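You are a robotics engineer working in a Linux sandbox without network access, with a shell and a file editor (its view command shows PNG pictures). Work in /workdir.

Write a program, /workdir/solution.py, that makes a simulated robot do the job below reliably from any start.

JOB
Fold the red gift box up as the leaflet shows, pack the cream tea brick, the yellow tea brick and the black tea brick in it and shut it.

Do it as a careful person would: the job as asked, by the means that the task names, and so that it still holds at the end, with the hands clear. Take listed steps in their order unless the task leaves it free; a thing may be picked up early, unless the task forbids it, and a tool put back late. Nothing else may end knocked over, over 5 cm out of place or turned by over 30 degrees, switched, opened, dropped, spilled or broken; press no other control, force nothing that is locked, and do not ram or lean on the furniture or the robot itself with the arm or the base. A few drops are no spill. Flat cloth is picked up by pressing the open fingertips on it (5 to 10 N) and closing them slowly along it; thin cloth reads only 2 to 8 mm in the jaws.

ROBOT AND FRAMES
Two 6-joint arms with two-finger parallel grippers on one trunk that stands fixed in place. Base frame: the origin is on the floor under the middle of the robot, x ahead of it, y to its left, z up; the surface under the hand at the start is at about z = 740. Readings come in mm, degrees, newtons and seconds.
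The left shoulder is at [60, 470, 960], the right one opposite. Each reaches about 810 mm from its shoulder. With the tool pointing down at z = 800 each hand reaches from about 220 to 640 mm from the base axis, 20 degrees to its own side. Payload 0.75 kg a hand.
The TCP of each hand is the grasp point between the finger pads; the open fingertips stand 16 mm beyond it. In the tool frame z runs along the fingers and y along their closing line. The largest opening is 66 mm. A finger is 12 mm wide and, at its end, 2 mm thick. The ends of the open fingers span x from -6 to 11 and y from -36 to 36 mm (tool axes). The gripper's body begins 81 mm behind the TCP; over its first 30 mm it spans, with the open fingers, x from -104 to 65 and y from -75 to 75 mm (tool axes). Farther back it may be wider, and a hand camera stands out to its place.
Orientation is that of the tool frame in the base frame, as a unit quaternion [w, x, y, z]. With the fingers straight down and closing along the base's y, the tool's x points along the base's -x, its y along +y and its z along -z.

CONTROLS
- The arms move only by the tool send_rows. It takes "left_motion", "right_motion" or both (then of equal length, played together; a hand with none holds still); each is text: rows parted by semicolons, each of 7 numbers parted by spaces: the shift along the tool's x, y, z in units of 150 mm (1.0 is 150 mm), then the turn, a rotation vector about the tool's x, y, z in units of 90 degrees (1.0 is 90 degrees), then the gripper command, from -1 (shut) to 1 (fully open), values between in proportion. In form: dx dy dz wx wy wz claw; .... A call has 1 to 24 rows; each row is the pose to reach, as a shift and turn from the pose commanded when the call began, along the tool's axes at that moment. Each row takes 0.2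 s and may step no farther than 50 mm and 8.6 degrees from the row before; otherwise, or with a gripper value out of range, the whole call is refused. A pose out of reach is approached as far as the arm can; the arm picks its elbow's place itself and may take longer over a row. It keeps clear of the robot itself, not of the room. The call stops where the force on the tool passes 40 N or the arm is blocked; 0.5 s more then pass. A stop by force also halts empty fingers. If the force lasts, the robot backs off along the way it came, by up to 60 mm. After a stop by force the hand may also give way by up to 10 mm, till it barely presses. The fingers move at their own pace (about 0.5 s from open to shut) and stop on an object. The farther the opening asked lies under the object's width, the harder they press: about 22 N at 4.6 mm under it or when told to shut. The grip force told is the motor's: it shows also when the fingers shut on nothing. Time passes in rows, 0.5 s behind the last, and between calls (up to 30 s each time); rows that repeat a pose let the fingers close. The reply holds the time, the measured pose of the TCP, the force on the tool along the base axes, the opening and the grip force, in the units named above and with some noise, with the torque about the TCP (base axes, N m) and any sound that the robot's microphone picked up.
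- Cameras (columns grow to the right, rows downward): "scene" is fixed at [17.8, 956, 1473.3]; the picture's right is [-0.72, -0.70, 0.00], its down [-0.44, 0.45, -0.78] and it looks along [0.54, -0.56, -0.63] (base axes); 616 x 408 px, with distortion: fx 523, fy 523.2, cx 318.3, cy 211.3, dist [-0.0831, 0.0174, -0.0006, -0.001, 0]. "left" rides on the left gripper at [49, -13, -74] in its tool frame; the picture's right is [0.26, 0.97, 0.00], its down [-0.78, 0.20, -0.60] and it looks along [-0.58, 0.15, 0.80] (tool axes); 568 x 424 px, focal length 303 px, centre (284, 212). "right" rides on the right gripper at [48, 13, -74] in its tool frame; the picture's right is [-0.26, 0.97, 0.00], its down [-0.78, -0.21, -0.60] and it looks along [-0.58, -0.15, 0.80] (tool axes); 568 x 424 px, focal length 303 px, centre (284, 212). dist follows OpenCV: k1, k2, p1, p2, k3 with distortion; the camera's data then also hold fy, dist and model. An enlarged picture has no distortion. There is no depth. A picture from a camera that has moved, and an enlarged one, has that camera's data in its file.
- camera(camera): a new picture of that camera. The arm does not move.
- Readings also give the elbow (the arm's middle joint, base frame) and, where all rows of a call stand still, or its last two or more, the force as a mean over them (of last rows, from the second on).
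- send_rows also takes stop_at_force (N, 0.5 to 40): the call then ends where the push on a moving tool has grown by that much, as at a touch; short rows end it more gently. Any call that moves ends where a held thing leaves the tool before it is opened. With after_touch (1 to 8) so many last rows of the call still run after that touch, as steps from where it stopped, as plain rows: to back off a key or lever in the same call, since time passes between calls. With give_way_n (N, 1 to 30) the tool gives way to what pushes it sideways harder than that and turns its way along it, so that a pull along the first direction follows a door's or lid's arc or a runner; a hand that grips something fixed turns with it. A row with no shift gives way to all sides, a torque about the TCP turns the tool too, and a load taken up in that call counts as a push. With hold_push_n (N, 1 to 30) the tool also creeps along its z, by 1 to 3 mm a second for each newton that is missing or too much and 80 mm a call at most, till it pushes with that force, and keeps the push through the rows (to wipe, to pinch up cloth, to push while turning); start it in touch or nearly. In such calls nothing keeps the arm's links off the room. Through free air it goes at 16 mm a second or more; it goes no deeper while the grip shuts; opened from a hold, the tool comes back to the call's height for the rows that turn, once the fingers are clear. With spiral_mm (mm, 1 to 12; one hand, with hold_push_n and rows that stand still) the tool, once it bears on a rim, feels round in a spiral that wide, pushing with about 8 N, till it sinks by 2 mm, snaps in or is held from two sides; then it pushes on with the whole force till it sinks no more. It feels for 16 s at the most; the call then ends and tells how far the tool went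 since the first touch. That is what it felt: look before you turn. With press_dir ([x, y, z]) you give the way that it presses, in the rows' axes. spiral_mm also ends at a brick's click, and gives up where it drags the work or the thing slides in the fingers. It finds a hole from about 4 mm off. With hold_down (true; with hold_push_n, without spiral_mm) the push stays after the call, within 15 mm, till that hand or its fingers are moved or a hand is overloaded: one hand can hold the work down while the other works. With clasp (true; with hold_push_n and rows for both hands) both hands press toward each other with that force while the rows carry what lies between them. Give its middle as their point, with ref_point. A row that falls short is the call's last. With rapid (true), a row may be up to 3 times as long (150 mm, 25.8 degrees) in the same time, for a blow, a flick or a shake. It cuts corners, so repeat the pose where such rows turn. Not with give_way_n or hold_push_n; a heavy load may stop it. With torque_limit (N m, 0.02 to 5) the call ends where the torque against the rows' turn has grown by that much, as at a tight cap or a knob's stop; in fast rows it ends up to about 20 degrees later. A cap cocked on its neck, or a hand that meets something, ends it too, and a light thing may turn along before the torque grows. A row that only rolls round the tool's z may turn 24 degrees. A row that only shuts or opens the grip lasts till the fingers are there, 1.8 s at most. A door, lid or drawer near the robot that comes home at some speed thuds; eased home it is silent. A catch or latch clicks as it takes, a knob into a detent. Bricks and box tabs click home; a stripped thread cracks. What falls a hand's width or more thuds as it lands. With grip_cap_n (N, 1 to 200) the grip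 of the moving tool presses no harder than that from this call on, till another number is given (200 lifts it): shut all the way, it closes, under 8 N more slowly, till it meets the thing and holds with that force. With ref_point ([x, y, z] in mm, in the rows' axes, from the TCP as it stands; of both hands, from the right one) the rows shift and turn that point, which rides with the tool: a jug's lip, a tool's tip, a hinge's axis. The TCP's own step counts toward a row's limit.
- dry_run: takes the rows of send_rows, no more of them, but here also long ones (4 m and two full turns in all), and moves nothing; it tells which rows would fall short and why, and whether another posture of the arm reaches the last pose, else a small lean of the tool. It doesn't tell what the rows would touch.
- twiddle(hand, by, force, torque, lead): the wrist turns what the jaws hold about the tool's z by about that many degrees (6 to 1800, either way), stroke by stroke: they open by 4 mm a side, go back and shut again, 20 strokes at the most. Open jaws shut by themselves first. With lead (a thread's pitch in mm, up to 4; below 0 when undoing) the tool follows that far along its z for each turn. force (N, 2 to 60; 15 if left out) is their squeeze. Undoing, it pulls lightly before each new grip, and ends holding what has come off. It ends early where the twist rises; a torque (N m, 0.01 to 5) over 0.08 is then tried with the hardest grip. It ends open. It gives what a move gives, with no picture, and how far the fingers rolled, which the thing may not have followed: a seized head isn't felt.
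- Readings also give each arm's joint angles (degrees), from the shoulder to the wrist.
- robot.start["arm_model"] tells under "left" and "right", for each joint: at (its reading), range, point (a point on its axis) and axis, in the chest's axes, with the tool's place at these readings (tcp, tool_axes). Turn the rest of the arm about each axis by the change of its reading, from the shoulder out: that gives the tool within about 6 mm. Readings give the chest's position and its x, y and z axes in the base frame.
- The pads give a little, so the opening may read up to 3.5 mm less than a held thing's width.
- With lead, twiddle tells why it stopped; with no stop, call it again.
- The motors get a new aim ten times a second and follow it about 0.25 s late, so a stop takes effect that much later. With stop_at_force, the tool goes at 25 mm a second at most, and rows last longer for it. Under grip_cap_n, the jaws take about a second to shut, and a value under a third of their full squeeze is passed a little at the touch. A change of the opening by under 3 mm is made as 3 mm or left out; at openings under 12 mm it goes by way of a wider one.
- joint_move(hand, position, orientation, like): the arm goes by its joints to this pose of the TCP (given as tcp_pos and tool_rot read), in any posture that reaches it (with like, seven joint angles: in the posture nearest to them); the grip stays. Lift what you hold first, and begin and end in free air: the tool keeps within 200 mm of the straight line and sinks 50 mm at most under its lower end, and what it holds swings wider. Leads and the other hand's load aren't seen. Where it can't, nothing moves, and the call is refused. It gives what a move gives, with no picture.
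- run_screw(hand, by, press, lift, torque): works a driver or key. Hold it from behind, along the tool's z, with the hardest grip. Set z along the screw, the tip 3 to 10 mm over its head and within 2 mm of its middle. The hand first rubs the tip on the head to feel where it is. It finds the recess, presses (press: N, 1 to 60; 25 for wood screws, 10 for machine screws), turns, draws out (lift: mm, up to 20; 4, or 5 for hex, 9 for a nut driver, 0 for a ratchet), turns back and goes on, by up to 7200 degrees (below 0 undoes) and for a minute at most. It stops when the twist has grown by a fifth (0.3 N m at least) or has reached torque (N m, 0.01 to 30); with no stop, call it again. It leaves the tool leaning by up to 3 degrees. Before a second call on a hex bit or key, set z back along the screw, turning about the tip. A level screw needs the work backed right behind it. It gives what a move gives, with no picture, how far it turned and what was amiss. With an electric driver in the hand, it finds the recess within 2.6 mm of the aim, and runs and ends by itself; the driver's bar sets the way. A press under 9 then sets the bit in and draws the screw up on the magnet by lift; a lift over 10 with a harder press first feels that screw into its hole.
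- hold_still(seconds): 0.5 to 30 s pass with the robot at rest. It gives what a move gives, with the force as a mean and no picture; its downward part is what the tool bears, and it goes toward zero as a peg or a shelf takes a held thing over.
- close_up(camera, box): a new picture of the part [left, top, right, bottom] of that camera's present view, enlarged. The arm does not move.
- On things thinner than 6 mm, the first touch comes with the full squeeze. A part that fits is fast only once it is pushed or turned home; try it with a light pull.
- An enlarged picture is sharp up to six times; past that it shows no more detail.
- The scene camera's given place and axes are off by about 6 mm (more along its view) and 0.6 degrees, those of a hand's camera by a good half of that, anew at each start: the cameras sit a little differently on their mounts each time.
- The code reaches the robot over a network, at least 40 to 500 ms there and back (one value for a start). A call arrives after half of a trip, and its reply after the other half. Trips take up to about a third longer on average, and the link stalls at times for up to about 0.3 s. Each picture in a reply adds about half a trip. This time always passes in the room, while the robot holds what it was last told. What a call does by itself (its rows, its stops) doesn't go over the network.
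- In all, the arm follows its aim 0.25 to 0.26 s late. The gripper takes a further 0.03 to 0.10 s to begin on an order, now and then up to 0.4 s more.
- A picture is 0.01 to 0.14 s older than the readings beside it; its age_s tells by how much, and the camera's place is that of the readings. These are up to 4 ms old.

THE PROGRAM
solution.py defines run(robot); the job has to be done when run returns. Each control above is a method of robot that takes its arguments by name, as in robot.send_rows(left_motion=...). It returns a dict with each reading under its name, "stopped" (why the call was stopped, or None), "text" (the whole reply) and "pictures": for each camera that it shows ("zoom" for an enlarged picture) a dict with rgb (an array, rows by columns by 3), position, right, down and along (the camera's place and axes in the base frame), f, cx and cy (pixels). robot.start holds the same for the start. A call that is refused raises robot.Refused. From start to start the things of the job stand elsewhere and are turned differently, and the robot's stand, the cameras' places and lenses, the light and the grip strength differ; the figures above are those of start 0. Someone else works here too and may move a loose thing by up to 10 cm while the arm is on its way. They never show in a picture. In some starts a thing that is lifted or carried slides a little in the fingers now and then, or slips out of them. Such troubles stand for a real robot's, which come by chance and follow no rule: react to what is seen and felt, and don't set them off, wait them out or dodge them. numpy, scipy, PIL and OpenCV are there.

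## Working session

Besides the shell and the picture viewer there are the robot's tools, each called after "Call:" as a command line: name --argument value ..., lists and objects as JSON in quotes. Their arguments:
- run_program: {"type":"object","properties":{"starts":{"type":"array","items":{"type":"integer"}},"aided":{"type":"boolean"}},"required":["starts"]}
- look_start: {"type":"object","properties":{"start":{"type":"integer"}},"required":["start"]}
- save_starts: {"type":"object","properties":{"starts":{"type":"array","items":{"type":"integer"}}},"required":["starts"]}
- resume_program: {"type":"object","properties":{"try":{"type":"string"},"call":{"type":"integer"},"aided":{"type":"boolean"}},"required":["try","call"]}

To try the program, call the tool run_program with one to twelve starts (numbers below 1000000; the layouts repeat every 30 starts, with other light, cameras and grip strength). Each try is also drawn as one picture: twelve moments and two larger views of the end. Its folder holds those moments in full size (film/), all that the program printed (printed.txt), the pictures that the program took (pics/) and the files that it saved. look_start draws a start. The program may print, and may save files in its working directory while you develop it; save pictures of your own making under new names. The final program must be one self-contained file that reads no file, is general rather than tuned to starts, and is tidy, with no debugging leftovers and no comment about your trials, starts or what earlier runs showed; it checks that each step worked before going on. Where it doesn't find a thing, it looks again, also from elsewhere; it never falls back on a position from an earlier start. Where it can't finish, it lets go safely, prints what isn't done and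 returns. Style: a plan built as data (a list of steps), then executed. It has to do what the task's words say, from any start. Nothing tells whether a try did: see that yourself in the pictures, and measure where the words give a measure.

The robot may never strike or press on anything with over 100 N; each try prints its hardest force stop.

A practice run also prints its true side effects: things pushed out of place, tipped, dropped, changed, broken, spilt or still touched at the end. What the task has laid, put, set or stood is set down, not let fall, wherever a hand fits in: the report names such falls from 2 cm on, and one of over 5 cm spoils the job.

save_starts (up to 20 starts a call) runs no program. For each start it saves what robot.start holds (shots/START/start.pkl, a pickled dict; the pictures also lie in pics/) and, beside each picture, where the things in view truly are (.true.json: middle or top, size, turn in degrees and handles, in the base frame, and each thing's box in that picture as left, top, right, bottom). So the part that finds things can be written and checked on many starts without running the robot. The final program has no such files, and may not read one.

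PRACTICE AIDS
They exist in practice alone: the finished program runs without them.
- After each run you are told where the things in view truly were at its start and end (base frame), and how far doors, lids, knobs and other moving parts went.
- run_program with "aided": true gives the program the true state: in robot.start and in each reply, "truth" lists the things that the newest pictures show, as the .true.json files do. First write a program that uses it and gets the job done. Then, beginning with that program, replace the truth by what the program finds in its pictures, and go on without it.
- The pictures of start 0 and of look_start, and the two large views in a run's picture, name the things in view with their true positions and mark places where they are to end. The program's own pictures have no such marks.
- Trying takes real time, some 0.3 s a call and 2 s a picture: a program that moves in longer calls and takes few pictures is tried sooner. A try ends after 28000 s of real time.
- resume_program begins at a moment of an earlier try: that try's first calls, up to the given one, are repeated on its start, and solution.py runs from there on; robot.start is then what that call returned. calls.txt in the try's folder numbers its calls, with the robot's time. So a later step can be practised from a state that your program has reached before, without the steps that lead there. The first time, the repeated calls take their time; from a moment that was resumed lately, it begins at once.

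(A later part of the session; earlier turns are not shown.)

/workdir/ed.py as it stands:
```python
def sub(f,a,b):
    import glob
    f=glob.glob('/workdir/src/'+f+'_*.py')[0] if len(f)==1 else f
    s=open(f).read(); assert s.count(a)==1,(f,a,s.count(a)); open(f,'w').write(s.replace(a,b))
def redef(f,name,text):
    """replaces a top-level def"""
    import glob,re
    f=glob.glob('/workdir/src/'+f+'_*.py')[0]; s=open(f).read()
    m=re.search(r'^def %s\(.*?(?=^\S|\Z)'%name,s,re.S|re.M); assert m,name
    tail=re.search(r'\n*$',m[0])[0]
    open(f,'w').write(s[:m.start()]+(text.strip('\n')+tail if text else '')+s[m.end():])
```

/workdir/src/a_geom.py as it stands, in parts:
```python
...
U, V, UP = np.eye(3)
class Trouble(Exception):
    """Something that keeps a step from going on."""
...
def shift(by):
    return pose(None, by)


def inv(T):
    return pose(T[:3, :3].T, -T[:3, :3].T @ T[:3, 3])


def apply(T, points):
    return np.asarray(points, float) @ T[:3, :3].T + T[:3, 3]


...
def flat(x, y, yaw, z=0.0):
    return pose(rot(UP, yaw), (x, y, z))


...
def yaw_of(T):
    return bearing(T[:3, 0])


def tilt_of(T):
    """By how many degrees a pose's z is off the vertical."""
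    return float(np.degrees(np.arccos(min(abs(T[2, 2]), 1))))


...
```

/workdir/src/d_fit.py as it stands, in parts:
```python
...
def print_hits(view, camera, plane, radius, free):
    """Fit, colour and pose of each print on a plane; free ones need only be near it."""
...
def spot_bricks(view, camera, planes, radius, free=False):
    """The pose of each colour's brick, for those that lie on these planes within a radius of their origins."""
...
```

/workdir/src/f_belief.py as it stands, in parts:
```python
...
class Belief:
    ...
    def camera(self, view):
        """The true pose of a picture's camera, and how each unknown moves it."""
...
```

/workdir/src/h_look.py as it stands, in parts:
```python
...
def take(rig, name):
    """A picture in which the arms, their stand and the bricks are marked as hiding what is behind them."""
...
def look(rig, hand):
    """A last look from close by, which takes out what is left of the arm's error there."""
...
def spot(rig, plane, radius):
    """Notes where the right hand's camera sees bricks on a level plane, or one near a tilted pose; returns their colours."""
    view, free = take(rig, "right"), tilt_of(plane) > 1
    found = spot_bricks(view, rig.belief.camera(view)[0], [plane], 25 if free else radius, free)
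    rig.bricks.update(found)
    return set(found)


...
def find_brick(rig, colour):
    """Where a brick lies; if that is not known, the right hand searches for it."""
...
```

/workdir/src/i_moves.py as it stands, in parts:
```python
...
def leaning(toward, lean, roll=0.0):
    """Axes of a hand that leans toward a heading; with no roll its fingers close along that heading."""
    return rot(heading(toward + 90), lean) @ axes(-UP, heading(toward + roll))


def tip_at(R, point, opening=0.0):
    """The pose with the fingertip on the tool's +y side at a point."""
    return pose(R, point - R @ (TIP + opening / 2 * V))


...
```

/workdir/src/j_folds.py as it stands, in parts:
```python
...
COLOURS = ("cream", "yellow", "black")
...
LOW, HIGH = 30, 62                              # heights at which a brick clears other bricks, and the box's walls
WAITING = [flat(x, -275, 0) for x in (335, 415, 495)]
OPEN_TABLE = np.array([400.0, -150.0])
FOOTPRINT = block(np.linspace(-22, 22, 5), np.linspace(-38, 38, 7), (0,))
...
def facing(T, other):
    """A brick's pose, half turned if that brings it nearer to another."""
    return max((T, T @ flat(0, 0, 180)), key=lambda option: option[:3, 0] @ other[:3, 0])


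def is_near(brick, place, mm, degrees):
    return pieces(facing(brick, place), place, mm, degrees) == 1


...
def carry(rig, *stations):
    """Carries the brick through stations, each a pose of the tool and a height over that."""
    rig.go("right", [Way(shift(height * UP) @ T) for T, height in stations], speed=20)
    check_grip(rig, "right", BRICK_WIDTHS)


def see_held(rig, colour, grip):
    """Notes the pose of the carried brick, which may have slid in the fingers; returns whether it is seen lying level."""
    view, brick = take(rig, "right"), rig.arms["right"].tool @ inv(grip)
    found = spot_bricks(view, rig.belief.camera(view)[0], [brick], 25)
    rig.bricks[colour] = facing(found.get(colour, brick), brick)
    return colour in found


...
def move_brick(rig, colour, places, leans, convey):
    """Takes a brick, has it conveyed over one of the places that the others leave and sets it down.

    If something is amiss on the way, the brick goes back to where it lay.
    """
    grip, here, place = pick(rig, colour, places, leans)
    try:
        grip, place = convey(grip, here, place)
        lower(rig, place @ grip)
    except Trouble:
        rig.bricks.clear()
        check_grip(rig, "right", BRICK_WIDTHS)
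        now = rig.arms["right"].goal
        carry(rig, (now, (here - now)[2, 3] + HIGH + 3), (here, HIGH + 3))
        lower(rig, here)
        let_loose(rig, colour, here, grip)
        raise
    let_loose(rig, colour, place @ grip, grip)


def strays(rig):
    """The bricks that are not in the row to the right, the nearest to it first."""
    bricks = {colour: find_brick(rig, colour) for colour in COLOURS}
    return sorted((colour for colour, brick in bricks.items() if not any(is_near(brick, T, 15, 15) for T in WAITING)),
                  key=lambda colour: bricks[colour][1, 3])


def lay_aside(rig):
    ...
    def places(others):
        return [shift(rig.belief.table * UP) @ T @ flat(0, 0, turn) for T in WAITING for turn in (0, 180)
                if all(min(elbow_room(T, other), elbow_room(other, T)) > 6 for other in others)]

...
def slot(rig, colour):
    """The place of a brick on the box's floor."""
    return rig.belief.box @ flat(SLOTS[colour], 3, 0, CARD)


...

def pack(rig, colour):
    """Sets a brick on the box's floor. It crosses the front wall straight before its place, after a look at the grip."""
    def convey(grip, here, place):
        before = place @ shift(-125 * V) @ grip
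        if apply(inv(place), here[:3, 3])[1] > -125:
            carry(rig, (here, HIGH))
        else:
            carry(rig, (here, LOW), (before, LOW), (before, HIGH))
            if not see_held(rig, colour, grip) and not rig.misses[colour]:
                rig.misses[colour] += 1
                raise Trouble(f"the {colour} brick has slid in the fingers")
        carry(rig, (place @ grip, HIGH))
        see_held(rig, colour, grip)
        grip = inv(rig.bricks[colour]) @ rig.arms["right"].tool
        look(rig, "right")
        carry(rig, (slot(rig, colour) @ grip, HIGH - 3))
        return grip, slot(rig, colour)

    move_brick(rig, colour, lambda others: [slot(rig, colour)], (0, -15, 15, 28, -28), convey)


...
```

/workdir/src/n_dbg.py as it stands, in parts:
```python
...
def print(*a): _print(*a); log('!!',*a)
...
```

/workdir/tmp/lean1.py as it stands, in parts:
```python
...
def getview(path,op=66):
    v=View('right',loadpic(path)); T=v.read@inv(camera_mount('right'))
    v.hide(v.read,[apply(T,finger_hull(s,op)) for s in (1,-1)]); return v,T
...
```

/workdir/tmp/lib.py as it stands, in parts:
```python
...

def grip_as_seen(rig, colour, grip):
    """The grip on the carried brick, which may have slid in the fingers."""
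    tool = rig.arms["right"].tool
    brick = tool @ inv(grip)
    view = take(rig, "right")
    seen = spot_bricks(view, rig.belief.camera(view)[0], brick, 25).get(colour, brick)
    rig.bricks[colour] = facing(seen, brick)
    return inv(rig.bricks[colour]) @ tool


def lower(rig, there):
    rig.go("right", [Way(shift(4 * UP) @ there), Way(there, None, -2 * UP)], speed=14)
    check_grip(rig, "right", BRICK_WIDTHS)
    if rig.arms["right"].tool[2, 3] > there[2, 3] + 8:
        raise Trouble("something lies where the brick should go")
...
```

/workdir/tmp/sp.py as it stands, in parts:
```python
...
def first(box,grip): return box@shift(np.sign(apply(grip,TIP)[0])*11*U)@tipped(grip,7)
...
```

```bash
cd /workdir && cat src/n_dbg.py && cat mk.sh t.sh lg.sh && cat tmp/held.py && cat runs/126_start73/printed.txt | head -40; ls runs | tail -15
```

```text
import pickle,os,sys,time,traceback
from PIL import Image
np.set_printoptions(precision=1,suppress=True,linewidth=200)
TN={'front':'front wall','top':'wall top','inner':'inner wall','back':'back wall','flap':'lid flap','left wing':'left lid wing','right wing':'right lid wing'}
_log=open('log.txt','a',buffering=1) if os.path.basename(os.getcwd())!='workdir' else sys.stdout
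def log(*a): _log.write(' '.join(map(str,a))+'\n')
_print=print
def print(*a): _print(*a); log('!!',*a)
def short(f): return ''.join(w[0] for w in f.split()) if ' ' in f else f
class Spy:
    """counts calls, remembers the truth, traces each call"""
    def __init__(s,robot,n=0): s.r=robot; s.n=n; s.start=robot.start; s.Refused=robot.Refused; s.truth={}; s.bricks=[]; s.clock=0; s.keep(robot.start); s.rig=None; s.old={}; s.tr=open('trace.txt','a',buffering=1)
    def keep(s,r):
        for t in r.get('truth') or []:
            if t['name']!='tea brick': s.truth[t['name']]=t
        s.bricks=[t for t in r.get('truth') or [] if t['name']=='tea brick']
        if 'clock' in r: s.clock=r['clock']
    def __getattr__(s,name):
        def call(**k):
            s.n+=1
            r=getattr(s.r,name)(**k); s.keep(r); s.last=r
            extra=[l for l in r['text'].splitlines() if not l.startswith(('clock','left_','right_','chest','left joints','right joints')) and 'times; it' not in l and 'every row' not in l and 'stops so far' not in l]
            f=sys._getframe(1); st=[]
            while f and len(st)<9: st.append(f.f_code.co_name); f=f.f_back
            st=[x for x in st if x not in('play','go','work','run','attempt','carry_out','debug','<module>','take','g','<listcomp>') and not x.startswith('_')][:3]
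            if extra and name not in('camera','close_up'): log('   [%d]'%s.n,'<'.join(st),extra)
            line='%d %.0fs %s'%(s.n,s.clock,'<'.join(st))
            if name in('send_rows','joint_move') and s.rig:
                B=inv(s.rig.belief.box)
                for h in HANDS:
                    if h+'_motion' in k or k.get('hand')==h:
                        a=s.rig.arms[h]; T=s.rig.belief.tool(h,a.chain.inverse(from_reading(r[h+'_tcp_pos'],r[h+'_tool_rot']))[0])
                        line+=' %s%s lag%s w%.1f F%s'%(h[0],apply(B@T,TIP).round(),((apply(a.goal,TIP)-apply(T,TIP))@B[:3,:3].T).round(),r[h+'_gripper_width'],np.r_[B[:3,:3]@r[h+'_wrist_force'],r[h+'_finger_force']].round())
            if s.truth.get('red gift box'):
                b=s.truth['red gift box']; now=dict(s.angles(),x=b['centre'][0],y=b['centre'][1],z=b['centre'][2],yaw=b['yaw'],tilt=b['tilt'])
                ch={f:a for f,a in now.items() if abs(a-s.old.get(f,0))>.9}; s.old.update(ch)
                line+=' | '+' '.join('%s=%.0f'%(short(f),a) for f,a in ch.items())
            s.tr.write(re.sub(r'\s+',' ',line.replace('.]',']').replace('. ',' ').replace('[ ','[').replace('-0 ','0 '))+'\n')
            return r
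        return call
    def angles(s):
        return {f:s.truth['red gift box '+TN.get(f,f)]['now'] for f in FOLDS if 'red gift box '+TN.get(f,f) in s.truth}
def compare(rig):
    r=rig.robot; be=rig.belief; b=r.truth.get('red gift box'); B=be.box
    if not b: return 'box %s %.0f '%(B[:2,3],yaw_of(B))+' '.join('%s=%.0f'%(short(f),a) for f,a in be.angles.items() if abs(a)>2)
    an=r.angles(); last=getattr(r,'shown',{}); r.__dict__['shown']=dict(an); last=last if isinstance(last,dict) else {}
    return 'box %s %.0f err %s %.1f '%(B[:2,3].round(),yaw_of(B),B[:3,3]+[0,0,1]-b['centre'],wrap(yaw_of(B)-b['yaw']))+' '.join('%s=%.0f(%.0f)'%(short(f),a,be.angles[f]) for f,a in an.items() if abs(a-be.angles[f])>2.5 or abs(a-last.get(f,0))>1.5)
def save(rig,k):
    pickle.dump((rig.robot.n,k,{k:v for k,v in rig.__dict__.items() if k not in('belief','arms','robot')},{k:v for k,v in rig.belief.__dict__.items() if k!='chains'},{h:{k:v for k,v in a.__dict__.items() if k not in('chain','belief')} for h,a in rig.arms.items()},{h:a.chain.__dict__ for h,a in rig.arms.items()}),open(f'ck_{rig.robot.n}.pkl','wb'))
def load(robot,path):
    n,k,rd,bd,ad,cd=pickle.load(open(path,'rb'))
    rig=Rig.__new__(Rig); rig.__dict__.update(rd); rig.robot=robot and Spy(robot,n); rig.__dict__.setdefault('farther',dict.fromkeys(FOLDS,0)); rig.__dict__.setdefault('misses',Counter())
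    ch={}
    for h in HANDS: ch[h]=Chain.__new__(Chain); ch[h].__dict__.update(cd[h])
    rig.belief=Belief.__new__(Belief); rig.belief.__dict__.update(bd); rig.belief.chains=ch; rig.arms={}
    if not hasattr(rig.belief,'free'):
        rig.belief.free=list(FOLDS)
        if k>17: rig.belief.lock({"top": 89, "inner": 91, "left front ear": 89.5, "right front ear": 89.5}); rig.belief.expect({"front":89.5},1)
    for h in HANDS:
        a=Arm.__new__(Arm); a.__dict__.update(ad[h]); a.chain=ch[h]; a.belief=rig.belief; rig.arms[h]=a
    return rig,k
def snap(rig,tag,at=(0,0,20),size=170):
    """scene close-up round a point of the box frame"""
    v=View('scene',SCENE[0]); P=apply(inv(v.read),apply(rig.belief.box,at)); u=v.project(P); w=size*v.f[0]/P[2]
    w=max(w,52); box=[int(max(u[0]-w,0)),int(max(u[1]-w*.66,0)),int(min(u[0]+w,v.width)),int(min(u[1]+w*.66,v.height))]
    im=np.ascontiguousarray(rig.robot.close_up(camera='scene',box=box)['pictures']['zoom']['rgb'])
    im=np.uint8(255*np.clip(im/np.percentile(im,99),0,1)**.7)
    cv2.putText(im,'%d %s'%(rig.robot.n,tag),(4,18),0,.6,(255,255,0),2); Image.fromarray(im).save('snap_%04d.jpg'%rig.robot.n)
SCENE=[None]
def overlay(be,view,name,tag=''):
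    C=inv(be.box)@be.camera(view)[0]; im=np.uint8(255*np.clip(view.rgb/np.percentile(view.rgb,99),0,1)**.7)
    im[view.hidden]=im[view.hidden]//2+np.uint8([0,0,60])
    m=match_rim(view,C,be.angles,3); tg=m.target[m.found]
    for ring in outlines(be.angles):
        X=apply(inv(C),ring)
        if X[:,2].min()>10: cv2.polylines(im,[np.int32(view.project(X)*16)],True,(0,255,255),1,cv2.LINE_AA,4)
    for t in tg: im[int(np.clip(t[1]+.5,0,view.height-1)),int(np.clip(t[0]+.5,0,view.width-1))]=(255,255,0)
    cv2.putText(im,'%s %s'%(name,tag),(4,18),0,.6,(255,255,0),2); Image.fromarray(im).save('ov_%s.jpg'%name)
_see=Belief.see_box; RIG=[None]
def see_box(be,views,reaches):
    rig=RIG[0]; n=rig.robot.n; st=be.state; tips={h:apply(inv(be.box),a.tip) for h,a in rig.arms.items()}
    who=[sys._getframe(k).f_code.co_name for k in (1,2)]; who=who[who[0]=='fit_box']
    met,tried=_see(be,views,reaches)
    rig.robot.tr.write('   %s %s %d/%d %s\n'%(who,''.join(v.name[0] for v in views),met,tried,'%s d%.3f'%(apply(inv(be.box),rig.arms[views[0].name].tip)-tips[views[0].name],discord(be,views[0])) if who=='look' else ''))
    if who!='seek_box' and len(views)==1:
        for v in views: overlay(be,v,'%04d%s'%(n,v.name[0]),'%s %d/%d%s'%(who,met,tried,' d%.3f'%discord(be,v) if who=='look' else ''))
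    if not os.path.exists('see_%04d.pkl'%n) and len(views)==1: pickle.dump((st,reaches,[(v.name,v.rgb,v.read,v.f,v.centre,v.dist,np.packbits(v.hidden)) for v in views],rig.robot.angles(),rig.robot.truth.get('red gift box'),{h:c.__dict__ for h,c in be.chains.items()}),open('see_%04d.pkl'%n,'wb'))
    return met,tried
_read=read_box
def read_box_(be,views,folds):
    rig=RIG[0]; n=rig.robot.n; t0=time.time()
    pickle.dump((be.state,(list(folds),be.surveyed),[(v.name,v.rgb,v.read,v.f,v.centre,v.dist,np.packbits(v.hidden)) for v in views],rig.robot.angles(),rig.robot.truth.get('red gift box'),{h:c.__dict__ for h,c in be.chains.items()}),open('sur_%04d.pkl'%n,'wb'))
    ok=_read(be,views,folds)
    for k,v in enumerate(views): overlay(be,v,'%04d%d%s'%(n,k,v.name[0]),'survey')
    rig.robot.tr.write('   read %s %.1fs misfits %s\n'%(ok,time.time()-t0,misfits(be,views,be.angles))); return ok
_spot=spot_bricks
def spot_bricks_(view,camera,plane,radius,free=False):
    f=_spot(view,camera,plane,radius,free); r=RIG[0].robot; out=[]
    for c,T in f.items():
        t=min(r.bricks,key=lambda b:np.linalg.norm(b['centre'][:2]-T[:2,3]),default=None)
        out.append('%s %s'%(c,T[:2,3].round())+(' err %s %.0f tilt %.0f(%.0f)'%(apply(T,9*UP)-t['centre'],wrap(2*(yaw_of(T)-t['yaw']))/2,tilt_of(T),t.get('tilt',0)) if t else ''))
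    r.tr.write('   spot '+'; '.join(out)+'\n'); return f
POSES=[]; STEP=[0]; _aim=Arm.aim_for
def aim_for_(arm,q,push):
    rig=RIG[0]
    if rig and rig.arms[arm.hand] is arm: POSES.append((STEP[0],rig.robot.n+1,arm.hand,np.float32(q+arm.belief.joint_error(arm.hand,q)),arm.opening))
    return _aim(arm,q,push)
Arm.aim_for=aim_for_
def debug(robot,ck=None,stop=99,tries=None,after=None,k0=None):
    global TRIES,spot_bricks,read_box
    Belief.see_box=see_box; spot_bricks=spot_bricks_; read_box=read_box_
    if tries: TRIES=tries
    if ck:
        import glob
        def dirof(c): return '/workdir/runs/'+c[0].replace('.','_start')
        def miss(c):
            r,_=load(None,'%s/ck_%d.pkl'%(dirof(c),c[1])); s=robot.start
            if 'right_tcp_pos' in s: return sum(np.linalg.norm(a.chain.forward(a.q)[0][:3,3]-s[h+'_tcp_pos']) for h,a in r.arms.items())
            return sum(np.linalg.norm((a.chain.forward(a.q)[0]@camera_mount(h))[:3,3]-s['pictures'][h]['position']) for h,a in r.arms.items() if h in s['pictures'])
        if isinstance(ck,list): log([round(miss(c),1) for c in ck]); ck=min(ck,key=miss)
        d=dirof(ck); rig,k=load(robot,'%s/ck_%d.pkl'%(d,ck[1])); SCENE[0]=pickle.load(open(d+'/scene.pkl','rb'))
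    else: rig,k=Rig(Spy(robot)),0; SCENE[0]=robot.start['pictures']['scene']
    if k0 is not None: k=k0
    pickle.dump(SCENE[0],open('scene.pkl','wb')); RIG[0]=rig.robot.rig=rig; t0=time.time()
    try:
        for k in range(k,min(stop,len(PLAN))):
            rig.robot.tr.write('== %d %s\n'%(k,PLAN[k].what))
            STEP[0]=k; ok=carry_out(rig,PLAN[k]); save(rig,k+1); pickle.dump((POSES,{h:a.chain.__dict__ for h,a in rig.arms.items()}),open('poses.pkl','wb'))
            log('%d %s%s [%d %.0fs/%.0fs] %s'%(k,PLAN[k].what,'' if ok else ' FAILED',rig.robot.n,rig.robot.clock,time.time()-t0,compare(rig)))
            if not ok: break
        if after: after(rig)
    except Exception: log(traceback.format_exc()[-900:])
def tips(rig,hand,tag=''):
    a=rig.arms[hand]; T=inv(rig.belief.box)@a.tool
    log('      %s w%.1f'%(tag,a.width),*sorted((apply(T,TIP+k*a.width/2*V) for k in(1,-1)),key=lambda p:abs(p[0])))
#!/bin/bash
# mk.sh 'args of debug()'
cd /workdir; cat src/[a-n]_*.py > solution.py; printf '\ndef run(robot):\n    debug(robot,%s)\n' "$1" >> solution.py; python3 -c "import ast;ast.parse(open('solution.py').read())"
#!/bin/bash
cd /workdir; PYTHONPATH=/workdir:$PYTHONPATH python3 "$@"
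#!/bin/bash
# lg.sh run [from step]: short logs of all starts of a run
for d in /workdir/runs/$1_start*; do echo "== ${d##*_start}"; awk -v f=${2:-0} '/^[0-9]+ /{if($1>=f||/FAILED/)print;next}{print}' $d/log.txt | grep -v "left the tool" | sed -E 's/ box \[[^]]*\] -?[0-9]+ err \[[^]]*\] -?[0-9.]+//; s/ the / /g; s/\/[0-9]+s\]/]/' | cut -c1-150; done
from dev import *
exec(open('/workdir/tmp/lean1.py').read().split("if __name__")[0].split('\n',1)[1])
# in-hand pictures: two right pictures with consecutive numbers
for d in sorted(glob.glob('/workdir/runs/12[26]_start*')):
    ns=sorted(int(os.path.basename(f).split('_')[0]) for f in glob.glob(d+'/pics/*_right.png')); out=[]
    for n in ns:
        if n+1 in ns and n>500:
            v,T=getview(d+'/pics/%d_right'%n,44); best=(0,'-')
            for lean in (0,-15,15,28):
                brick=T@inv(tip_at(leaning(90,lean,-90),8*UP))
                if tilt_of(brick)<9:
                    for f,c,B in print_hits(v,v.read,brick,25,False): best=max(best,(round(f,2),c,tuple((inv(brick)@B)[:2,3].round())))
            out.append(best)
    print(d[-12:],out)
calibrate the arms at the work place: the left hand does not hold what it should (opening 21 mm)
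fold the flap up: stopped in row 1 (right hand): the force on the tool passed its limit at 40 N (the readings are from after the stop); the commanded pose is now the measured one
pack the yellow brick: the yellow brick is nowhere in sight
pack the yellow brick: the yellow brick is nowhere in sight
pack the yellow brick: the yellow brick is nowhere in sight
pack the yellow brick: the yellow brick is nowhere in sight
pack the yellow brick: the yellow brick is nowhere in sight
pack the yellow brick: the yellow brick is nowhere in sight
Not done: pack the yellow brick; pack the black brick; check the bricks; tuck the lid in; press the lid flush
124_start75
125_start45
125_start72
125_start75
125_start84
126_start105
126_start65
126_start66
126_start67
126_start68
126_start69
126_start70
126_start71
126_start73
126_start85
```

```bash
cd /workdir && cat dev.py | head -30; cat tmp/lean1.py | head -30; cat > tmp/held2.py <<'EOF'
from dev import *
exec(open('/workdir/tmp/lean1.py').read().split("if __name__")[0].split('\n',1)[1])
import time
for d in sorted(glob.glob('/workdir/runs/12[26]_start*')):
    ns=sorted(int(os.path.basename(f).split('_')[0]) for f in glob.glob(d+'/pics/*_right.png')); out=[]
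    for n in ns:
        if n+1 in ns and n>500:
            v,T=getview(d+'/pics/%d_right'%n,44)
            lean=min((0,-15,15,28),key=lambda lean:tilt_of(T@inv(tip_at(leaning(90,lean,-90),8*UP))))
            brick=T@inv(tip_at(leaning(90,lean,-90),8*UP))
            fl=max([(round(f,2),c,tuple((inv(brick)@B)[:3,3].round())) for f,c,B in print_hits(v,v.read,brick,25,False)],default=None)
            t0=time.time()
            fr=max([(round(f,2),c,tuple((inv(brick)@B)[:3,3].round()),round(tilt_of(inv(brick)@B))) for f,c,B in print_hits(v,v.read,brick,25,True)],default=None)
            print(d[-12:],n,lean,fl,fr,round(time.time()-t0,1))
EOF
./t.sh tmp/held2.py 2>&1 | sed 's/np.float64//g'
```

```text
# offline helpers
import json,pickle,glob,os,sys
from PIL import Image
for f in sorted(glob.glob('/workdir/src/[a-m]_*.py')): exec(open(f).read())
def loadpic(path):
    j=json.load(open(path+'.json')); j['rgb']=np.asarray(Image.open(path+'.png').convert('RGB')); return j
def lastrun(): return sorted(glob.glob('/workdir/runs/*'))[-1]
def mosaic(ims,cols,out='/workdir/tmp/a.png',scale=1):
    h=max(i.shape[0] for i in ims); w=max(i.shape[1] for i in ims)
    W=np.zeros((h*((len(ims)+cols-1)//cols),w*cols,3),'uint8')
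    for k,i in enumerate(ims):
        if i.ndim==2: i=np.dstack([i]*3)
        W[h*(k//cols):h*(k//cols)+i.shape[0],w*(k%cols):w*(k%cols)+i.shape[1]]=i
    if scale!=1: W=cv2.resize(W,None,fx=scale,fy=scale,interpolation=cv2.INTER_AREA if scale<1 else cv2.INTER_CUBIC)
    Image.fromarray(W).save(out)
np.set_printoptions(precision=2,suppress=True,linewidth=170)
from dev import *
import time
st=pickle.load(open(sorted(glob.glob('/workdir/shots/*/start.pkl'))[0],'rb'))
def getview(path,op=66):
    v=View('right',loadpic(path)); T=v.read@inv(camera_mount('right'))
    v.hide(v.read,[apply(T,finger_hull(s,op)) for s in (1,-1)]); return v,T
def show(f): return '; '.join('%s %s tilt %.0f n%s'%(c,apply(T,9*UP).round(),tilt_of(T),T[:3,2].round(2)) for c,T in f.items())
if __name__=='__main__':
    d='/workdir/runs/126_start73/pics/'
    for n in (1070,1087):
        v,T=getview(d+'%d_right'%n,44); brick=T@inv(brick_grip(0))
        for tilt in (-60,-40,-20,0,20,40,60):
            t=time.time(); f=spot_bricks(v,v.read,[brick@about(8*UP,U,tilt)],35,True)
            print(n,tilt,'%.1fs'%(time.time()-t),[(c,(inv(brick)@B)[:3,3].round(1),untwist(inv(brick)@facing(B,brick))[3:].round()) for c,B in f.items()])
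    for n in (1093,1100):
        v,T=getview(d+'%d_right'%n); mid=np.array([402,-91,767.])
        for tilt in (0,25,40,55):
          for h in (-30,-15,0,15,30):
            t=time.time(); f=spot_bricks(v,v.read,[shift(mid+h*UP)@about(9*UP,U,-tilt)],60,True)
            print(n,tilt,h,'%.1fs'%(time.time()-t),show(f))
122_start118 992 0 (0.87, 'cream', ((2.0), (3.0), (0.0))) (0.88, 'cream', ((2.0), (4.0), (1.0)), 2) 0.4
122_start118 1009 0 (0.83, 'yellow', ((2.0), (4.0), (0.0))) (0.87, 'yellow', ((2.0), (5.0), (1.0)), 2) 0.4
122_start118 1026 0 (0.78, 'black', ((2.0), (2.0), (0.0))) (0.79, 'black', ((2.0), (2.0), (1.0)), 2) 0.4
/122_start37 940 0 (0.83, 'cream', ((-0.0), (3.0), (-0.0))) (0.87, 'cream', ((1.0), (5.0), (3.0)), 2) 0.4
/122_start37 957 0 (0.88, 'yellow', ((0.0), (4.0), (0.0))) (0.89, 'yellow', ((0.0), (3.0), (0.0)), 2) 0.5
/122_start37 975 0 (0.78, 'black', ((0.0), (4.0), (0.0))) (0.8, 'black', ((0.0), (6.0), (2.0)), 2) 0.4
/122_start50 959 0 (0.87, 'cream', ((-1.0), (-3.0), (0.0))) (0.88, 'cream', ((-1.0), (-3.0), (-1.0)), 2) 0.4
/122_start50 977 0 (0.84, 'yellow', ((-1.0), (-3.0), (0.0))) (0.86, 'yellow', ((-1.0), (-3.0), (-0.0)), 1) 0.4
/122_start50 994 0 (0.82, 'black', ((-0.0), (-3.0), (0.0))) (0.85, 'black', ((-1.0), (-5.0), (-2.0)), 1) 0.5
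/122_start51 1000 0 (0.72, 'cream', ((-2.0), (-4.0), (0.0))) (0.89, 'cream', ((-3.0), (-8.0), (-7.0)), 2) 0.5
/122_start51 1017 0 (0.73, 'yellow', ((-3.0), (-2.0), (0.0))) (0.86, 'yellow', ((-3.0), (-4.0), (-3.0)), 2) 0.5
/122_start51 1035 0 None (0.79, 'black', ((-3.0), (-8.0), (-7.0)), 2) 0.4
/122_start52 943 0 (0.82, 'cream', ((-1.0), (-7.0), (0.0))) (0.88, 'cream', ((-2.0), (-9.0), (-4.0)), 1) 0.5
/122_start52 960 0 (0.76, 'yellow', ((-1.0), (-3.0), (0.0))) (0.85, 'yellow', ((-1.0), (-3.0), (-2.0)), 2) 0.4
/122_start52 978 0 (0.75, 'black', ((-2.0), (-5.0), (0.0))) (0.77, 'black', ((-1.0), (-4.0), (0.0)), 2) 0.4
/122_start56 919 0 (0.87, 'cream', ((2.0), (-1.0), (0.0))) (0.88, 'cream', ((2.0), (-1.0), (1.0)), 1) 0.5
/122_start56 936 0 (0.85, 'yellow', ((2.0), (-0.0), (0.0))) (0.88, 'yellow', ((2.0), (-1.0), (1.0)), 2) 0.5
/122_start56 954 0 (0.74, 'black', ((2.0), (-2.0), (0.0))) (0.76, 'black', ((2.0), (-3.0), (-1.0)), 3) 0.4
/122_start77 961 0 (0.79, 'cream', ((-2.0), (-1.0), (-0.0))) (0.87, 'cream', ((-2.0), (3.0), (5.0)), 2) 0.5
/122_start77 978 0 (0.82, 'yellow', ((-2.0), (-0.0), (0.0))) (0.88, 'yellow', ((-2.0), (-0.0), (2.0)), 1) 0.5
/122_start77 996 0 (0.78, 'black', ((-2.0), (-2.0), (-0.0))) (0.8, 'black', ((-2.0), (-2.0), (0.0)), 2) 0.5
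/122_start83 1071 0 (0.84, 'cream', ((-2.0), (-4.0), (-0.0))) (0.85, 'cream', ((-2.0), (-5.0), (-1.0)), 2) 0.4
/122_start83 1088 0 (0.85, 'yellow', ((-2.0), (-5.0), (0.0))) (0.87, 'yellow', ((-2.0), (-7.0), (-2.0)), 3) 0.5
/122_start83 1105 0 (0.81, 'black', ((-2.0), (-5.0), (0.0))) (0.83, 'black', ((-2.0), (-7.0), (-3.0)), 2) 0.4
126_start105 927 0 (0.75, 'cream', ((1.0), (-1.0), (0.0))) (0.89, 'cream', ((-1.0), (-3.0), (-6.0)), 1) 0.5
126_start105 944 0 None (0.77, 'yellow', ((-1.0), (-2.0), (-8.0)), 4) 0.4
126_start105 962 0 None (0.76, 'black', ((-0.0), (-3.0), (-5.0)), 2) 0.4
/126_start65 963 0 (0.77, 'cream', ((1.0), (-4.0), (0.0))) (0.88, 'cream', ((1.0), (1.0), (6.0)), 2) 0.5
/126_start65 981 0 (0.79, 'yellow', ((0.0), (-2.0), (0.0))) (0.89, 'yellow', ((1.0), (-2.0), (3.0)), 2) 0.5
/126_start65 998 0 (0.68, 'black', ((0.0), (-7.0), (0.0))) (0.79, 'black', ((1.0), (-1.0), (6.0)), 2) 0.4
/126_start66 974 0 None (0.87, 'cream', ((3.0), (0.0), (9.0)), 1) 0.5
/126_start66 1004 0 (0.69, 'yellow', ((2.0), (-3.0), (0.0))) (0.87, 'yellow', ((3.0), (-3.0), (4.0)), 5) 0.4
/126_start66 1021 0 None (0.79, 'black', ((3.0), (1.0), (9.0)), 2) 0.5
/126_start67 933 0 (0.85, 'cream', ((0.0), (-3.0), (0.0))) (0.87, 'cream', ((-0.0), (-3.0), (0.0)), 2) 0.5
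/126_start67 950 0 (0.82, 'yellow', ((-0.0), (-4.0), (0.0))) (0.83, 'yellow', ((-0.0), (-7.0), (-4.0)), 4) 0.5
/126_start67 967 0 (0.75, 'black', ((0.0), (-3.0), (0.0))) (0.77, 'black', ((0.0), (-3.0), (0.0)), 1) 0.4
/126_start68 944 0 (0.78, 'cream', ((2.0), (-3.0), (-0.0))) (0.86, 'cream', ((3.0), (1.0), (5.0)), 3) 0.5
/126_start68 962 0 (0.79, 'yellow', ((3.0), (-4.0), (-0.0))) (0.86, 'yellow', ((3.0), (-1.0), (4.0)), 2) 0.5
/126_start68 979 0 (0.75, 'black', ((2.0), (-6.0), (0.0))) (0.82, 'black', ((3.0), (-2.0), (5.0)), 2) 0.5
/126_start69 1011 0 (0.87, 'cream', ((3.0), (1.0), (0.0))) (0.88, 'cream', ((3.0), (1.0), (-0.0)), 1) 0.5
/126_start69 1028 0 (0.85, 'yellow', ((4.0), (2.0), (0.0))) (0.88, 'yellow', ((3.0), (0.0), (-3.0)), 2) 0.4
/126_start69 1046 0 (0.65, 'black', ((4.0), (4.0), (0.0))) (0.81, 'black', ((3.0), (1.0), (-4.0)), 1) 0.5
/126_start70 1105 0 (0.73, 'cream', ((-0.0), (-2.0), (-0.0))) (0.88, 'cream', ((-2.0), (-6.0), (-6.0)), 1) 0.5
/126_start70 1122 0 (0.66, 'yellow', ((0.0), (-1.0), (0.0))) (0.86, 'yellow', ((-1.0), (-4.0), (-5.0)), 2) 0.4
/126_start70 1139 0 (0.68, 'black', ((-1.0), (-1.0), (0.0))) (0.83, 'black', ((-1.0), (-5.0), (-5.0)), 2) 0.5
/126_start71 1000 0 (0.85, 'cream', ((-1.0), (2.0), (0.0))) (0.88, 'cream', ((-2.0), (1.0), (-2.0)), 1) 0.4
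/126_start71 1018 0 (0.87, 'yellow', ((-2.0), (3.0), (0.0))) (0.89, 'yellow', ((-2.0), (2.0), (-2.0)), 2) 0.5
/126_start71 1035 0 (0.77, 'black', ((-2.0), (2.0), (0.0))) (0.81, 'black', ((-2.0), (2.0), (-1.0)), 3) 0.4
/126_start73 1070 0 (0.87, 'cream', ((-3.0), (3.0), (0.0))) (0.87, 'cream', ((-2.0), (4.0), (1.0)), 1) 0.4
/126_start73 1087 0 None None 0.5
/126_start85 962 0 None (0.88, 'cream', ((2.0), (2.0), (9.0)), 2) 0.5
/126_start85 979 0 (0.7, 'yellow', ((1.0), (-2.0), (0.0))) (0.9, 'yellow', ((1.0), (-0.0), (6.0)), 2) 0.5
/126_start85 996 0 None (0.78, 'black', ((2.0), (2.0), (8.0)), 2) 0.5
```

```bash
cd /workdir && cat ed.py && cat > tmp/e1.py <<'EOF'
from ed import *
redef('j','see_held','''def grip_as_seen(rig, colour, grip):
    """The grip on the carried brick, which may have slid in the fingers. One that hangs askew is given up, once."""
    view, tool = take(rig, "right"), rig.arms["right"].tool
    brick = tool @ inv(grip)
    seen = spot_bricks(view, rig.belief.camera(view)[0], [brick], 25, free=True).get(colour)
    if seen is not None and tilt_of(seen) < 13:
        slid = inv(brick) @ facing(seen, brick)
        brick = brick @ flat(*slid[:2, 3], yaw_of(slid))
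    elif not rig.misses[colour]:
        rig.misses[colour] += 1
        raise Trouble(f"the {colour} brick is not seen level in the fingers")
    rig.bricks[colour] = brick
    return inv(brick) @ tool
''')
redef('j','pack','''def pack(rig, colour):
    """Sets a brick on the box's floor. It crosses the front wall straight before its place, after a look at the grip."""
    def convey(grip, here, place):
        before = place @ shift(-125 * V) @ grip
        if apply(inv(place), here[:3, 3])[1] > -125:
            carry(rig, (here, HIGH))
        else:
            carry(rig, (here, LOW), (before, LOW), (before, HIGH))
            grip = grip_as_seen(rig, colour, grip)
        carry(rig, (place @ grip, HIGH))
        grip = grip_as_seen(rig, colour, grip)
        look(rig, "right")
        carry(rig, (slot(rig, colour) @ grip, HIGH - 3))
        return grip, slot(rig, colour)

    move_brick(rig, colour, lambda others: [slot(rig, colour)], (0, -15, 15, 28, -28), convey)
''')
sub('j','''        carry(rig, (now, (here - now)[2, 3] + HIGH + 3), (here, HIGH + 3))''','''        carry(rig, (now, (here - now)[2, 3] + HIGH + 15), (here, HIGH + 15))''')
sub('j','''def strays(rig):
    """The bricks that are not in the row to the right, the nearest to it first."""
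    bricks = {colour: find_brick(rig, colour) for colour in COLOURS}
    return sorted((colour for colour, brick in bricks.items() if not any(is_near(brick, T, 15, 15) for T in WAITING)),
''','''def waiting_row(rig):
    return [flat(x, -275, 0, rig.belief.table) for x in (335, 415, 495)]


def strays(rig):
    """The bricks that are not in the row to the right, the nearest to it first."""
    bricks, row = {colour: find_brick(rig, colour) for colour in COLOURS}, waiting_row(rig)
    return sorted((colour for colour, brick in bricks.items() if not any(is_near(brick, T, 15, 15) for T in row)),
''')
sub('j','''WAITING = [flat(x, -275, 0) for x in (335, 415, 495)]
''','')
sub('j','''[shift(rig.belief.table * UP) @ T @ flat(0, 0, turn) for T in WAITING for turn in (0, 180)''','''[T @ flat(0, 0, turn) for T in waiting_row(rig) for turn in (0, 180)''')
EOF
./t.sh tmp/e1.py; grep -n "WAITING\|rig.bricks\|spot(" src/[a-k]_*.py; grep -n "misses" src/*.py; grep -n "def box" -A6 src/f_belief.py;  grep -n "def table" -A4 src/f_belief.py
```

```text
def sub(f,a,b):
    import glob
    f=glob.glob('/workdir/src/'+f+'_*.py')[0] if len(f)==1 else f
    s=open(f).read(); assert s.count(a)==1,(f,a,s.count(a)); open(f,'w').write(s.replace(a,b))
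def redef(f,name,text):
    """replaces a top-level def"""
    import glob,re
    f=glob.glob('/workdir/src/'+f+'_*.py')[0]; s=open(f).read()
    m=re.search(r'^def %s\(.*?(?=^\S|\Z)'%name,s,re.S|re.M); assert m,name
    tail=re.search(r'\n*$',m[0])[0]
    open(f,'w').write(s[:m.start()]+(text.strip('\n')+tail if text else '')+s[m.end():])
src/h_look.py:54:    view.hide(rig.belief.camera(view)[0], [apply(T, block((-23, 23), (-39, 39), (0, 19))) for T in rig.bricks.values()], 2)
src/h_look.py:252:def spot(rig, plane, radius):
src/h_look.py:256:    rig.bricks.update(found)
src/h_look.py:263:    spot(rig, shift(middle), 0.7 * far)
src/h_look.py:270:    rig.bricks = {**spot_bricks(view, rig.belief.camera(view)[0], slopes_round(middle), 70, free=True), **rig.bricks}
src/h_look.py:278:    for T in on_box + list(rig.bricks.values()):
src/h_look.py:285:        if colour in rig.bricks:
src/h_look.py:291:    if colour not in rig.bricks:
src/h_look.py:293:    return rig.bricks[colour]
src/j_folds.py:431:    rig.bricks.clear()
src/j_folds.py:446:        del rig.bricks[colour]
src/j_folds.py:447:        if colour in spot(rig, brick, 130) and is_near(rig.bricks[colour], brick, 8, 8):
src/j_folds.py:448:            here = facing(rig.bricks.pop(colour), here @ inv(grip)) @ grip
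src/j_folds.py:475:    rig.bricks[colour] = brick
src/j_folds.py:488:    rig.bricks.pop(colour, None)
src/j_folds.py:491:    spot(rig, there @ inv(grip), 60)
src/j_folds.py:506:        rig.bricks.clear()
src/j_folds.py:570:    rig.bricks.clear()
src/f_belief.py:134:    def rim_misses(self, view, wobble, match):
src/f_belief.py:166:                H, g, misses = np.eye(len(z)), z.copy(), []
src/f_belief.py:168:                    miss, slopes, own = self.rim_misses(view, wobbles[k], matches[k])
src/f_belief.py:174:                    misses.append(miss)
src/f_belief.py:178:        met = np.concatenate([(match.found & (np.abs(miss) < 1.5))[match.broad] for match, miss in zip(matches, misses)])
src/g_rig.py:134:        self.misses = Counter()                 # how often each grip has failed since the box was last moved
src/i_moves.py:295:        best = max(range(len(ranges)), key=lambda k: ranges[k] * 0.7 ** rig.misses[k])
src/i_moves.py:300:            rig.misses[best] += 1
src/i_moves.py:302:        rig.misses.clear()
src/j_folds.py:472:    elif not rig.misses[colour]:
src/j_folds.py:473:        rig.misses[colour] += 1
src/n_dbg.py:52:    rig=Rig.__new__(Rig); rig.__dict__.update(rd); rig.robot=robot and Spy(robot,n); rig.__dict__.setdefault('farther',dict.fromkeys(FOLDS,0)); rig.__dict__.setdefault('misses',Counter())
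61:    def box(self):
62-        x, y, yaw, lift, roll, pitch = self.x[self.at["box"]]
63-        return flat(x, y, yaw, self.table + lift) @ pose(spin(0, roll) @ spin(1, pitch))
64-
65-    @property
66-    def angles(self):
67-        return dict(zip(FOLDS, self.x[self.at["folds"]]))
57:    def table(self):
58-        return float(self.x[self.at["table"]][0])
59-
60-    @property
61-    def box(self):
```

```bash
cd /workdir && sed -n 1,240p src/h_look.py
```

```text
# ---------------------------------------------------------------- looking

STAND = block((-100, 180), (-600, 600), (800, 840))         # the plate that the arms stand on
WIDE, USUAL, CLOSE = (60, 45, 30, 20, 14, 9, 6, 4, 3), (28, 20, 14, 9, 6, 4, 3), (6, 4, 3)
ENOUGH = 20
SEARCH_SPOTS = [(400, -110), (520, -60), (400, -250), (330, 20), (560, -200), (480, 100), (260, -160), (580, 30),
                (300, -380), (260, -310), (240, -20), (240, 130)]
CALIBRATION = [(340, 25, 0, 0), (280, 25, 0, 70), (260, 45, 40, 0), (280, 25, 0, -70), (260, 45, -40, 0)]


def viewpoint(arm, target, far, tilt, veer=0.0, roll=0.0):
    """A pose from which the hand's camera sees a target from afar, looking outward from its shoulder."""
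    out = bearing(target - arm.chain.shoulder)
    for more in range(12):
        way = out + veer * (1 - more / 11)
        R = rot(heading(way + 90), -min(tilt + 4 * more, 60)) @ axes(-UP, heading(way + 90))
        eye = target - (far + 12 * more) * R[:, 2]
        R = R @ spin(2, roll) @ spin(1, 23)
        T = pose(R, eye - R @ camera_mount(arm.hand)[:3, 3])
        if arm.room(T) > 5:
            return T
    raise Trouble(f"the {arm.hand} hand cannot look at {np.round(target)}")


def face(rig, hand, target, *view):
    """Turns a hand's camera on a target, or on a point beyond it if the robot itself is in the way."""
    arm = rig.arms[hand]
    for beyond in (0, 50, 100, 150):
        T = viewpoint(arm, target + beyond * heading(bearing(target - arm.chain.shoulder)), *view)
        if rig.allows(hand, [Way(T, FULL_OPENING)]):
            return rig.swing(hand, T, FULL_OPENING)
    raise Trouble(f"the robot is in the way of a look at {np.round(target)}")


def stow(rig, hand):
    """Takes a hand out of the other's way."""
    rig.swing(hand, pose(axes(-UP, V), (340, -SIGN[hand] * 420, TABLE + 270)), FULL_OPENING)


def take(rig, name):
    """A picture in which the arms, their stand and the bricks are marked as hiding what is behind them."""
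    reply = rig.robot.camera(camera=name)
    rig.listen(reply)
    view = View(name, reply["pictures"][name])
    hulls = [part for hand, arm in rig.arms.items() for part in arm.hulls()[:2 if hand == name else None]]
    view.hide(rig.belief.camera(view)[0], hulls + [STAND])
    return view


def take_of_box(rig, name):
    view = take(rig, name)
    view.hide(rig.belief.camera(view)[0], [apply(T, block((-23, 23), (-39, 39), (0, 19))) for T in rig.bricks.values()], 2)
    return view


def fit_box(belief, views, reaches):
    """Takes in pictures of the box if they agree with the model; returns by how many rim points they speak for it."""
    before = belief.state
    met, tried = belief.see_box(views, reaches)
    vote = met - 1.5 * (tried - met)
    if vote < ENOUGH:
        belief.state = before
    return vote


def seek_box(belief, views, near, radius):
    """Looks for the box anywhere round a point of the table."""
    before, fits = belief.state, []
    guesses = [T for view in views for T in search_box(view, belief.camera(view)[0], belief.angles, near, radius)]
    for guess in guesses:
        belief.set_box(guess, 12, 5)
        fits.append((fit_box(belief, views, USUAL), belief.state))
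        belief.state = before
    vote, state = max(fits, key=lambda fit: fit[0])
    if vote > 3 * ENOUGH:
        belief.state = state
    return vote > 3 * ENOUGH


def find_box(rig):
    """Looks with the fixed camera, then with the arms out of its way, then with the hands' cameras."""
    belief, middle = rig.belief, np.array([420, 150, rig.belief.table])
    if seek_box(belief, [take_of_box(rig, "scene")], middle, 300):
        return
    for hand in HANDS:
        stow(rig, hand)
    if seek_box(belief, [take_of_box(rig, "scene")], middle, 300):
        return
    for hand, y in (("left", 220), ("left", 60), ("right", 0), ("left", 350), ("right", -220)):
        spot = np.array([430, y, belief.table])
        face(rig, hand, spot, 380, 25)
        found = seek_box(belief, [take_of_box(rig, hand)], spot, 200)
        stow(rig, hand)
        if found:
            return
    raise Trouble("the red box is nowhere in sight")


def calibrate(rig, reaches=USUAL):
    """Each hand in turn looks at the blank in several postures, which shows the errors of its joints."""
    belief = rig.belief
    for hand in HANDS:
        stow(rig, hand)
    for hand in HANDS:
        good = 0
        for view in CALIBRATION:
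            face(rig, hand, apply(belief.box, MIDDLE), *view)
            good += fit_box(belief, [take_of_box(rig, hand)], reaches) >= ENOUGH
        stow(rig, hand)
        if good < len(CALIBRATION) - 1:
            raise Trouble(f"the pictures of the {hand} hand do not agree")


def get_bearings(rig):
    """From no knowledge: finds how the cameras sit, where the blank lies and how the arms err."""
    rig.belief.forget()
    for hand in HANDS:
        rig.belief.see_fingers(View(hand, rig.robot.start["pictures"][hand]))
    find_box(rig)
    calibrate(rig, WIDE)


def discord(belief, view):
    """The share of a picture that is red where the box is not, or the other way round."""
    camera = inv(belief.box) @ belief.camera(view)[0]
    pixels = np.stack(np.meshgrid(np.arange(6.0, view.width, 12), np.arange(6.0, view.height, 12)), -1)
    rays = np.c_[((pixels - view.centre) / view.f).reshape(-1, 2), np.ones(pixels.size // 2)] @ camera[:3, :3].T
    red = cast(panel_poses(belief.angles), camera[:3, 3], rays)[2].reshape(pixels.shape[:2])
    return np.mean((red != (view.sample(view.redness, pixels) > RED)) & view.shows(pixels))


def look(rig, hand):
    """A last look from close by, which takes out what is left of the arm's error there."""
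    belief, view = rig.belief, take_of_box(rig, hand)
    belief.loosen(hand + " joints", 0.1)
    belief.loosen("box", [1, 1, 0.4, 0, 0, 0])
    belief.loosen_folds(1)
    if fit_box(belief, [view], USUAL[1:]) < ENOUGH and discord(belief, view) > 0.05:
        raise Trouble("the box is not as it was last seen")


def agreement(belief, views, angles):
    """How well the box with these fold angles explains the pictures: each panel's score, and its count of rim points."""
    matches = [match_rim(view, inv(belief.box) @ belief.camera(view)[0], angles, 3) for view in views]
    match = Match(*map(np.concatenate, zip(*matches)))
    counts = match.broad | ~RIM_SLIT[match.index]
    scores = counts * (match.found * np.exp(-0.2 * match.offset ** 2) - 0.4)
    return [np.bincount(RIM_OWNER[match.index], weights, len(PANELS)) for weights in (scores, counts)]


def misfits(belief, views, angles):
    """The folds whose panels are not where these angles put them."""
    return [name for name, score, count in zip(PANELS, *agreement(belief, views, angles))
            if name in belief.free and score < 0.15 * count - 1.5]


def scan(belief, views, angles, folds):
    """These angles, with these folds and all that do not fit set in turn to where they explain the pictures best."""
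    def merit(fold, angle):
        return agreement(belief, views, {**angles, fold: angle})[0].sum() + 8 * (angle == angles[fold])

    angles, todo = dict(angles), set(folds)
    for _ in range(3):
        was, todo = dict(angles), todo | set(misfits(belief, views, angles))
        for fold in (fold for fold in FOLDS if fold in todo):
            angles[fold] = max([angles[fold], *range(-39 * ("ear" in fold), 125, 3)], key=partial(merit, fold))
        if angles == was:
            break
        todo = set()
    return angles


def rough_scan(belief, views, folds):
    """The angles of these folds, sought two at a time, at which the box's shape covers the red of the pictures best."""
    sights = [(view, inv(belief.camera(view)[0]) @ belief.box,
               np.where(view.hidden, 0, np.where(view.redness > RED, 1, -1))[::4, ::4]) for view in views]

    def coverage(angles):
        rings, score = outlines(angles), 0
        for view, to_camera, votes in sights:
            shape = np.zeros(votes.shape, np.uint8)
            for ring in rings:
                cv2.fillPoly(shape, [np.int32(view.project(apply(to_camera, ring)) * 4)], 1, shift=4)
            score += votes[shape > 0].sum()
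        return score

    angles, folds = belief.angles, list(folds)
    for pair in [folds[k:k + 2] for k in range(max(len(folds) - 1, 1))]:
        options = [{**angles, **dict(zip(pair, values))} for values in product(range(0, 121, 6), repeat=len(pair))]
        angles = max(options, key=coverage)
    return {fold: angles[fold] for fold in folds}


def refind(belief, views, folds):
    """Fits the box to pictures: as expected, as last seen or with these folds at other angles; here or at another place."""
    before = belief.state
    guesses = [dict, lambda: {fold: angle for fold, angle in belief.surveyed.items() if abs(angle - belief.angles[fold]) > 5}]
    for moved_away, guess in product((False, True), guesses + [partial(rough_scan, belief, views, folds)] * bool(folds)):
        belief.expect(guess(), 6)
        if seek_box(belief, views, belief.box[:3, 3], 160) if moved_away else fit_box(belief, views, USUAL) > 3 * ENOUGH:
            return True
        belief.state = before
    return False


def tour(rig, folds):
    """Each hand takes a picture of the whole box and one from higher up of these panels."""
    belief, views = rig.belief, []
    rings = [ring for name, ring in zip(PANELS, outlines(belief.angles)) if name in folds] or [[MIDDLE]]
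    for hand in HANDS:
        stow(rig, OTHER[hand])
        belief.loosen(hand + " joints", 0.05)
        for target, far, tilt in ((np.vstack(rings).mean(0), 340, 22), (MIDDLE + 15 * UP, 450, 40)):
            face(rig, hand, apply(belief.box, target), far, tilt)
            views.append(take_of_box(rig, hand))
    return views


def read_box(belief, views, folds):
    """Fits the box and its fold angles to pictures, starting from what is expected and from what was last seen."""
    belief.loosen("box", [6, 6, 2, 0, 0, 0])
    belief.loosen_folds(3)
    before, fits, folds = belief.state, [], [fold for fold in folds if fold in belief.free]
    if not refind(belief, views, folds):
        return False
    box = belief.box
    for start in (belief.angles, belief.surveyed):
        angles = scan(belief, views, start, folds)
        belief.state = before
        belief.set_box(box, 2, 1)
        belief.expect({fold: angles[fold] for fold in belief.free
                       if fold in folds or bent(angles, fold) or bent(belief.angles, fold)}, 3)
        belief.see_box(views, CLOSE)
        fits.append((agreement(belief, views, belief.angles)[0].sum(), belief.state))
        if not misfits(belief, views, belief.angles):
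            break
    belief.state = max(fits, key=lambda fit: fit[0])[1]
    belief.surveyed = belief.angles
```

```bash
cd /workdir && cat > tmp/e2.py <<'EOF'
from ed import *
sub('h','tilt_of(plane) > 1','tilt_of(plane) > 5')
EOF
./t.sh tmp/e2.py; ls src; ./mk.sh 'stop=99'
```

```text
a_geom.py
b_box.py
c_view.py
d_fit.py
e_arm.py
f_belief.py
g_rig.py
h_look.py
i_moves.py
j_folds.py
k_plan.py
n_dbg.py
```

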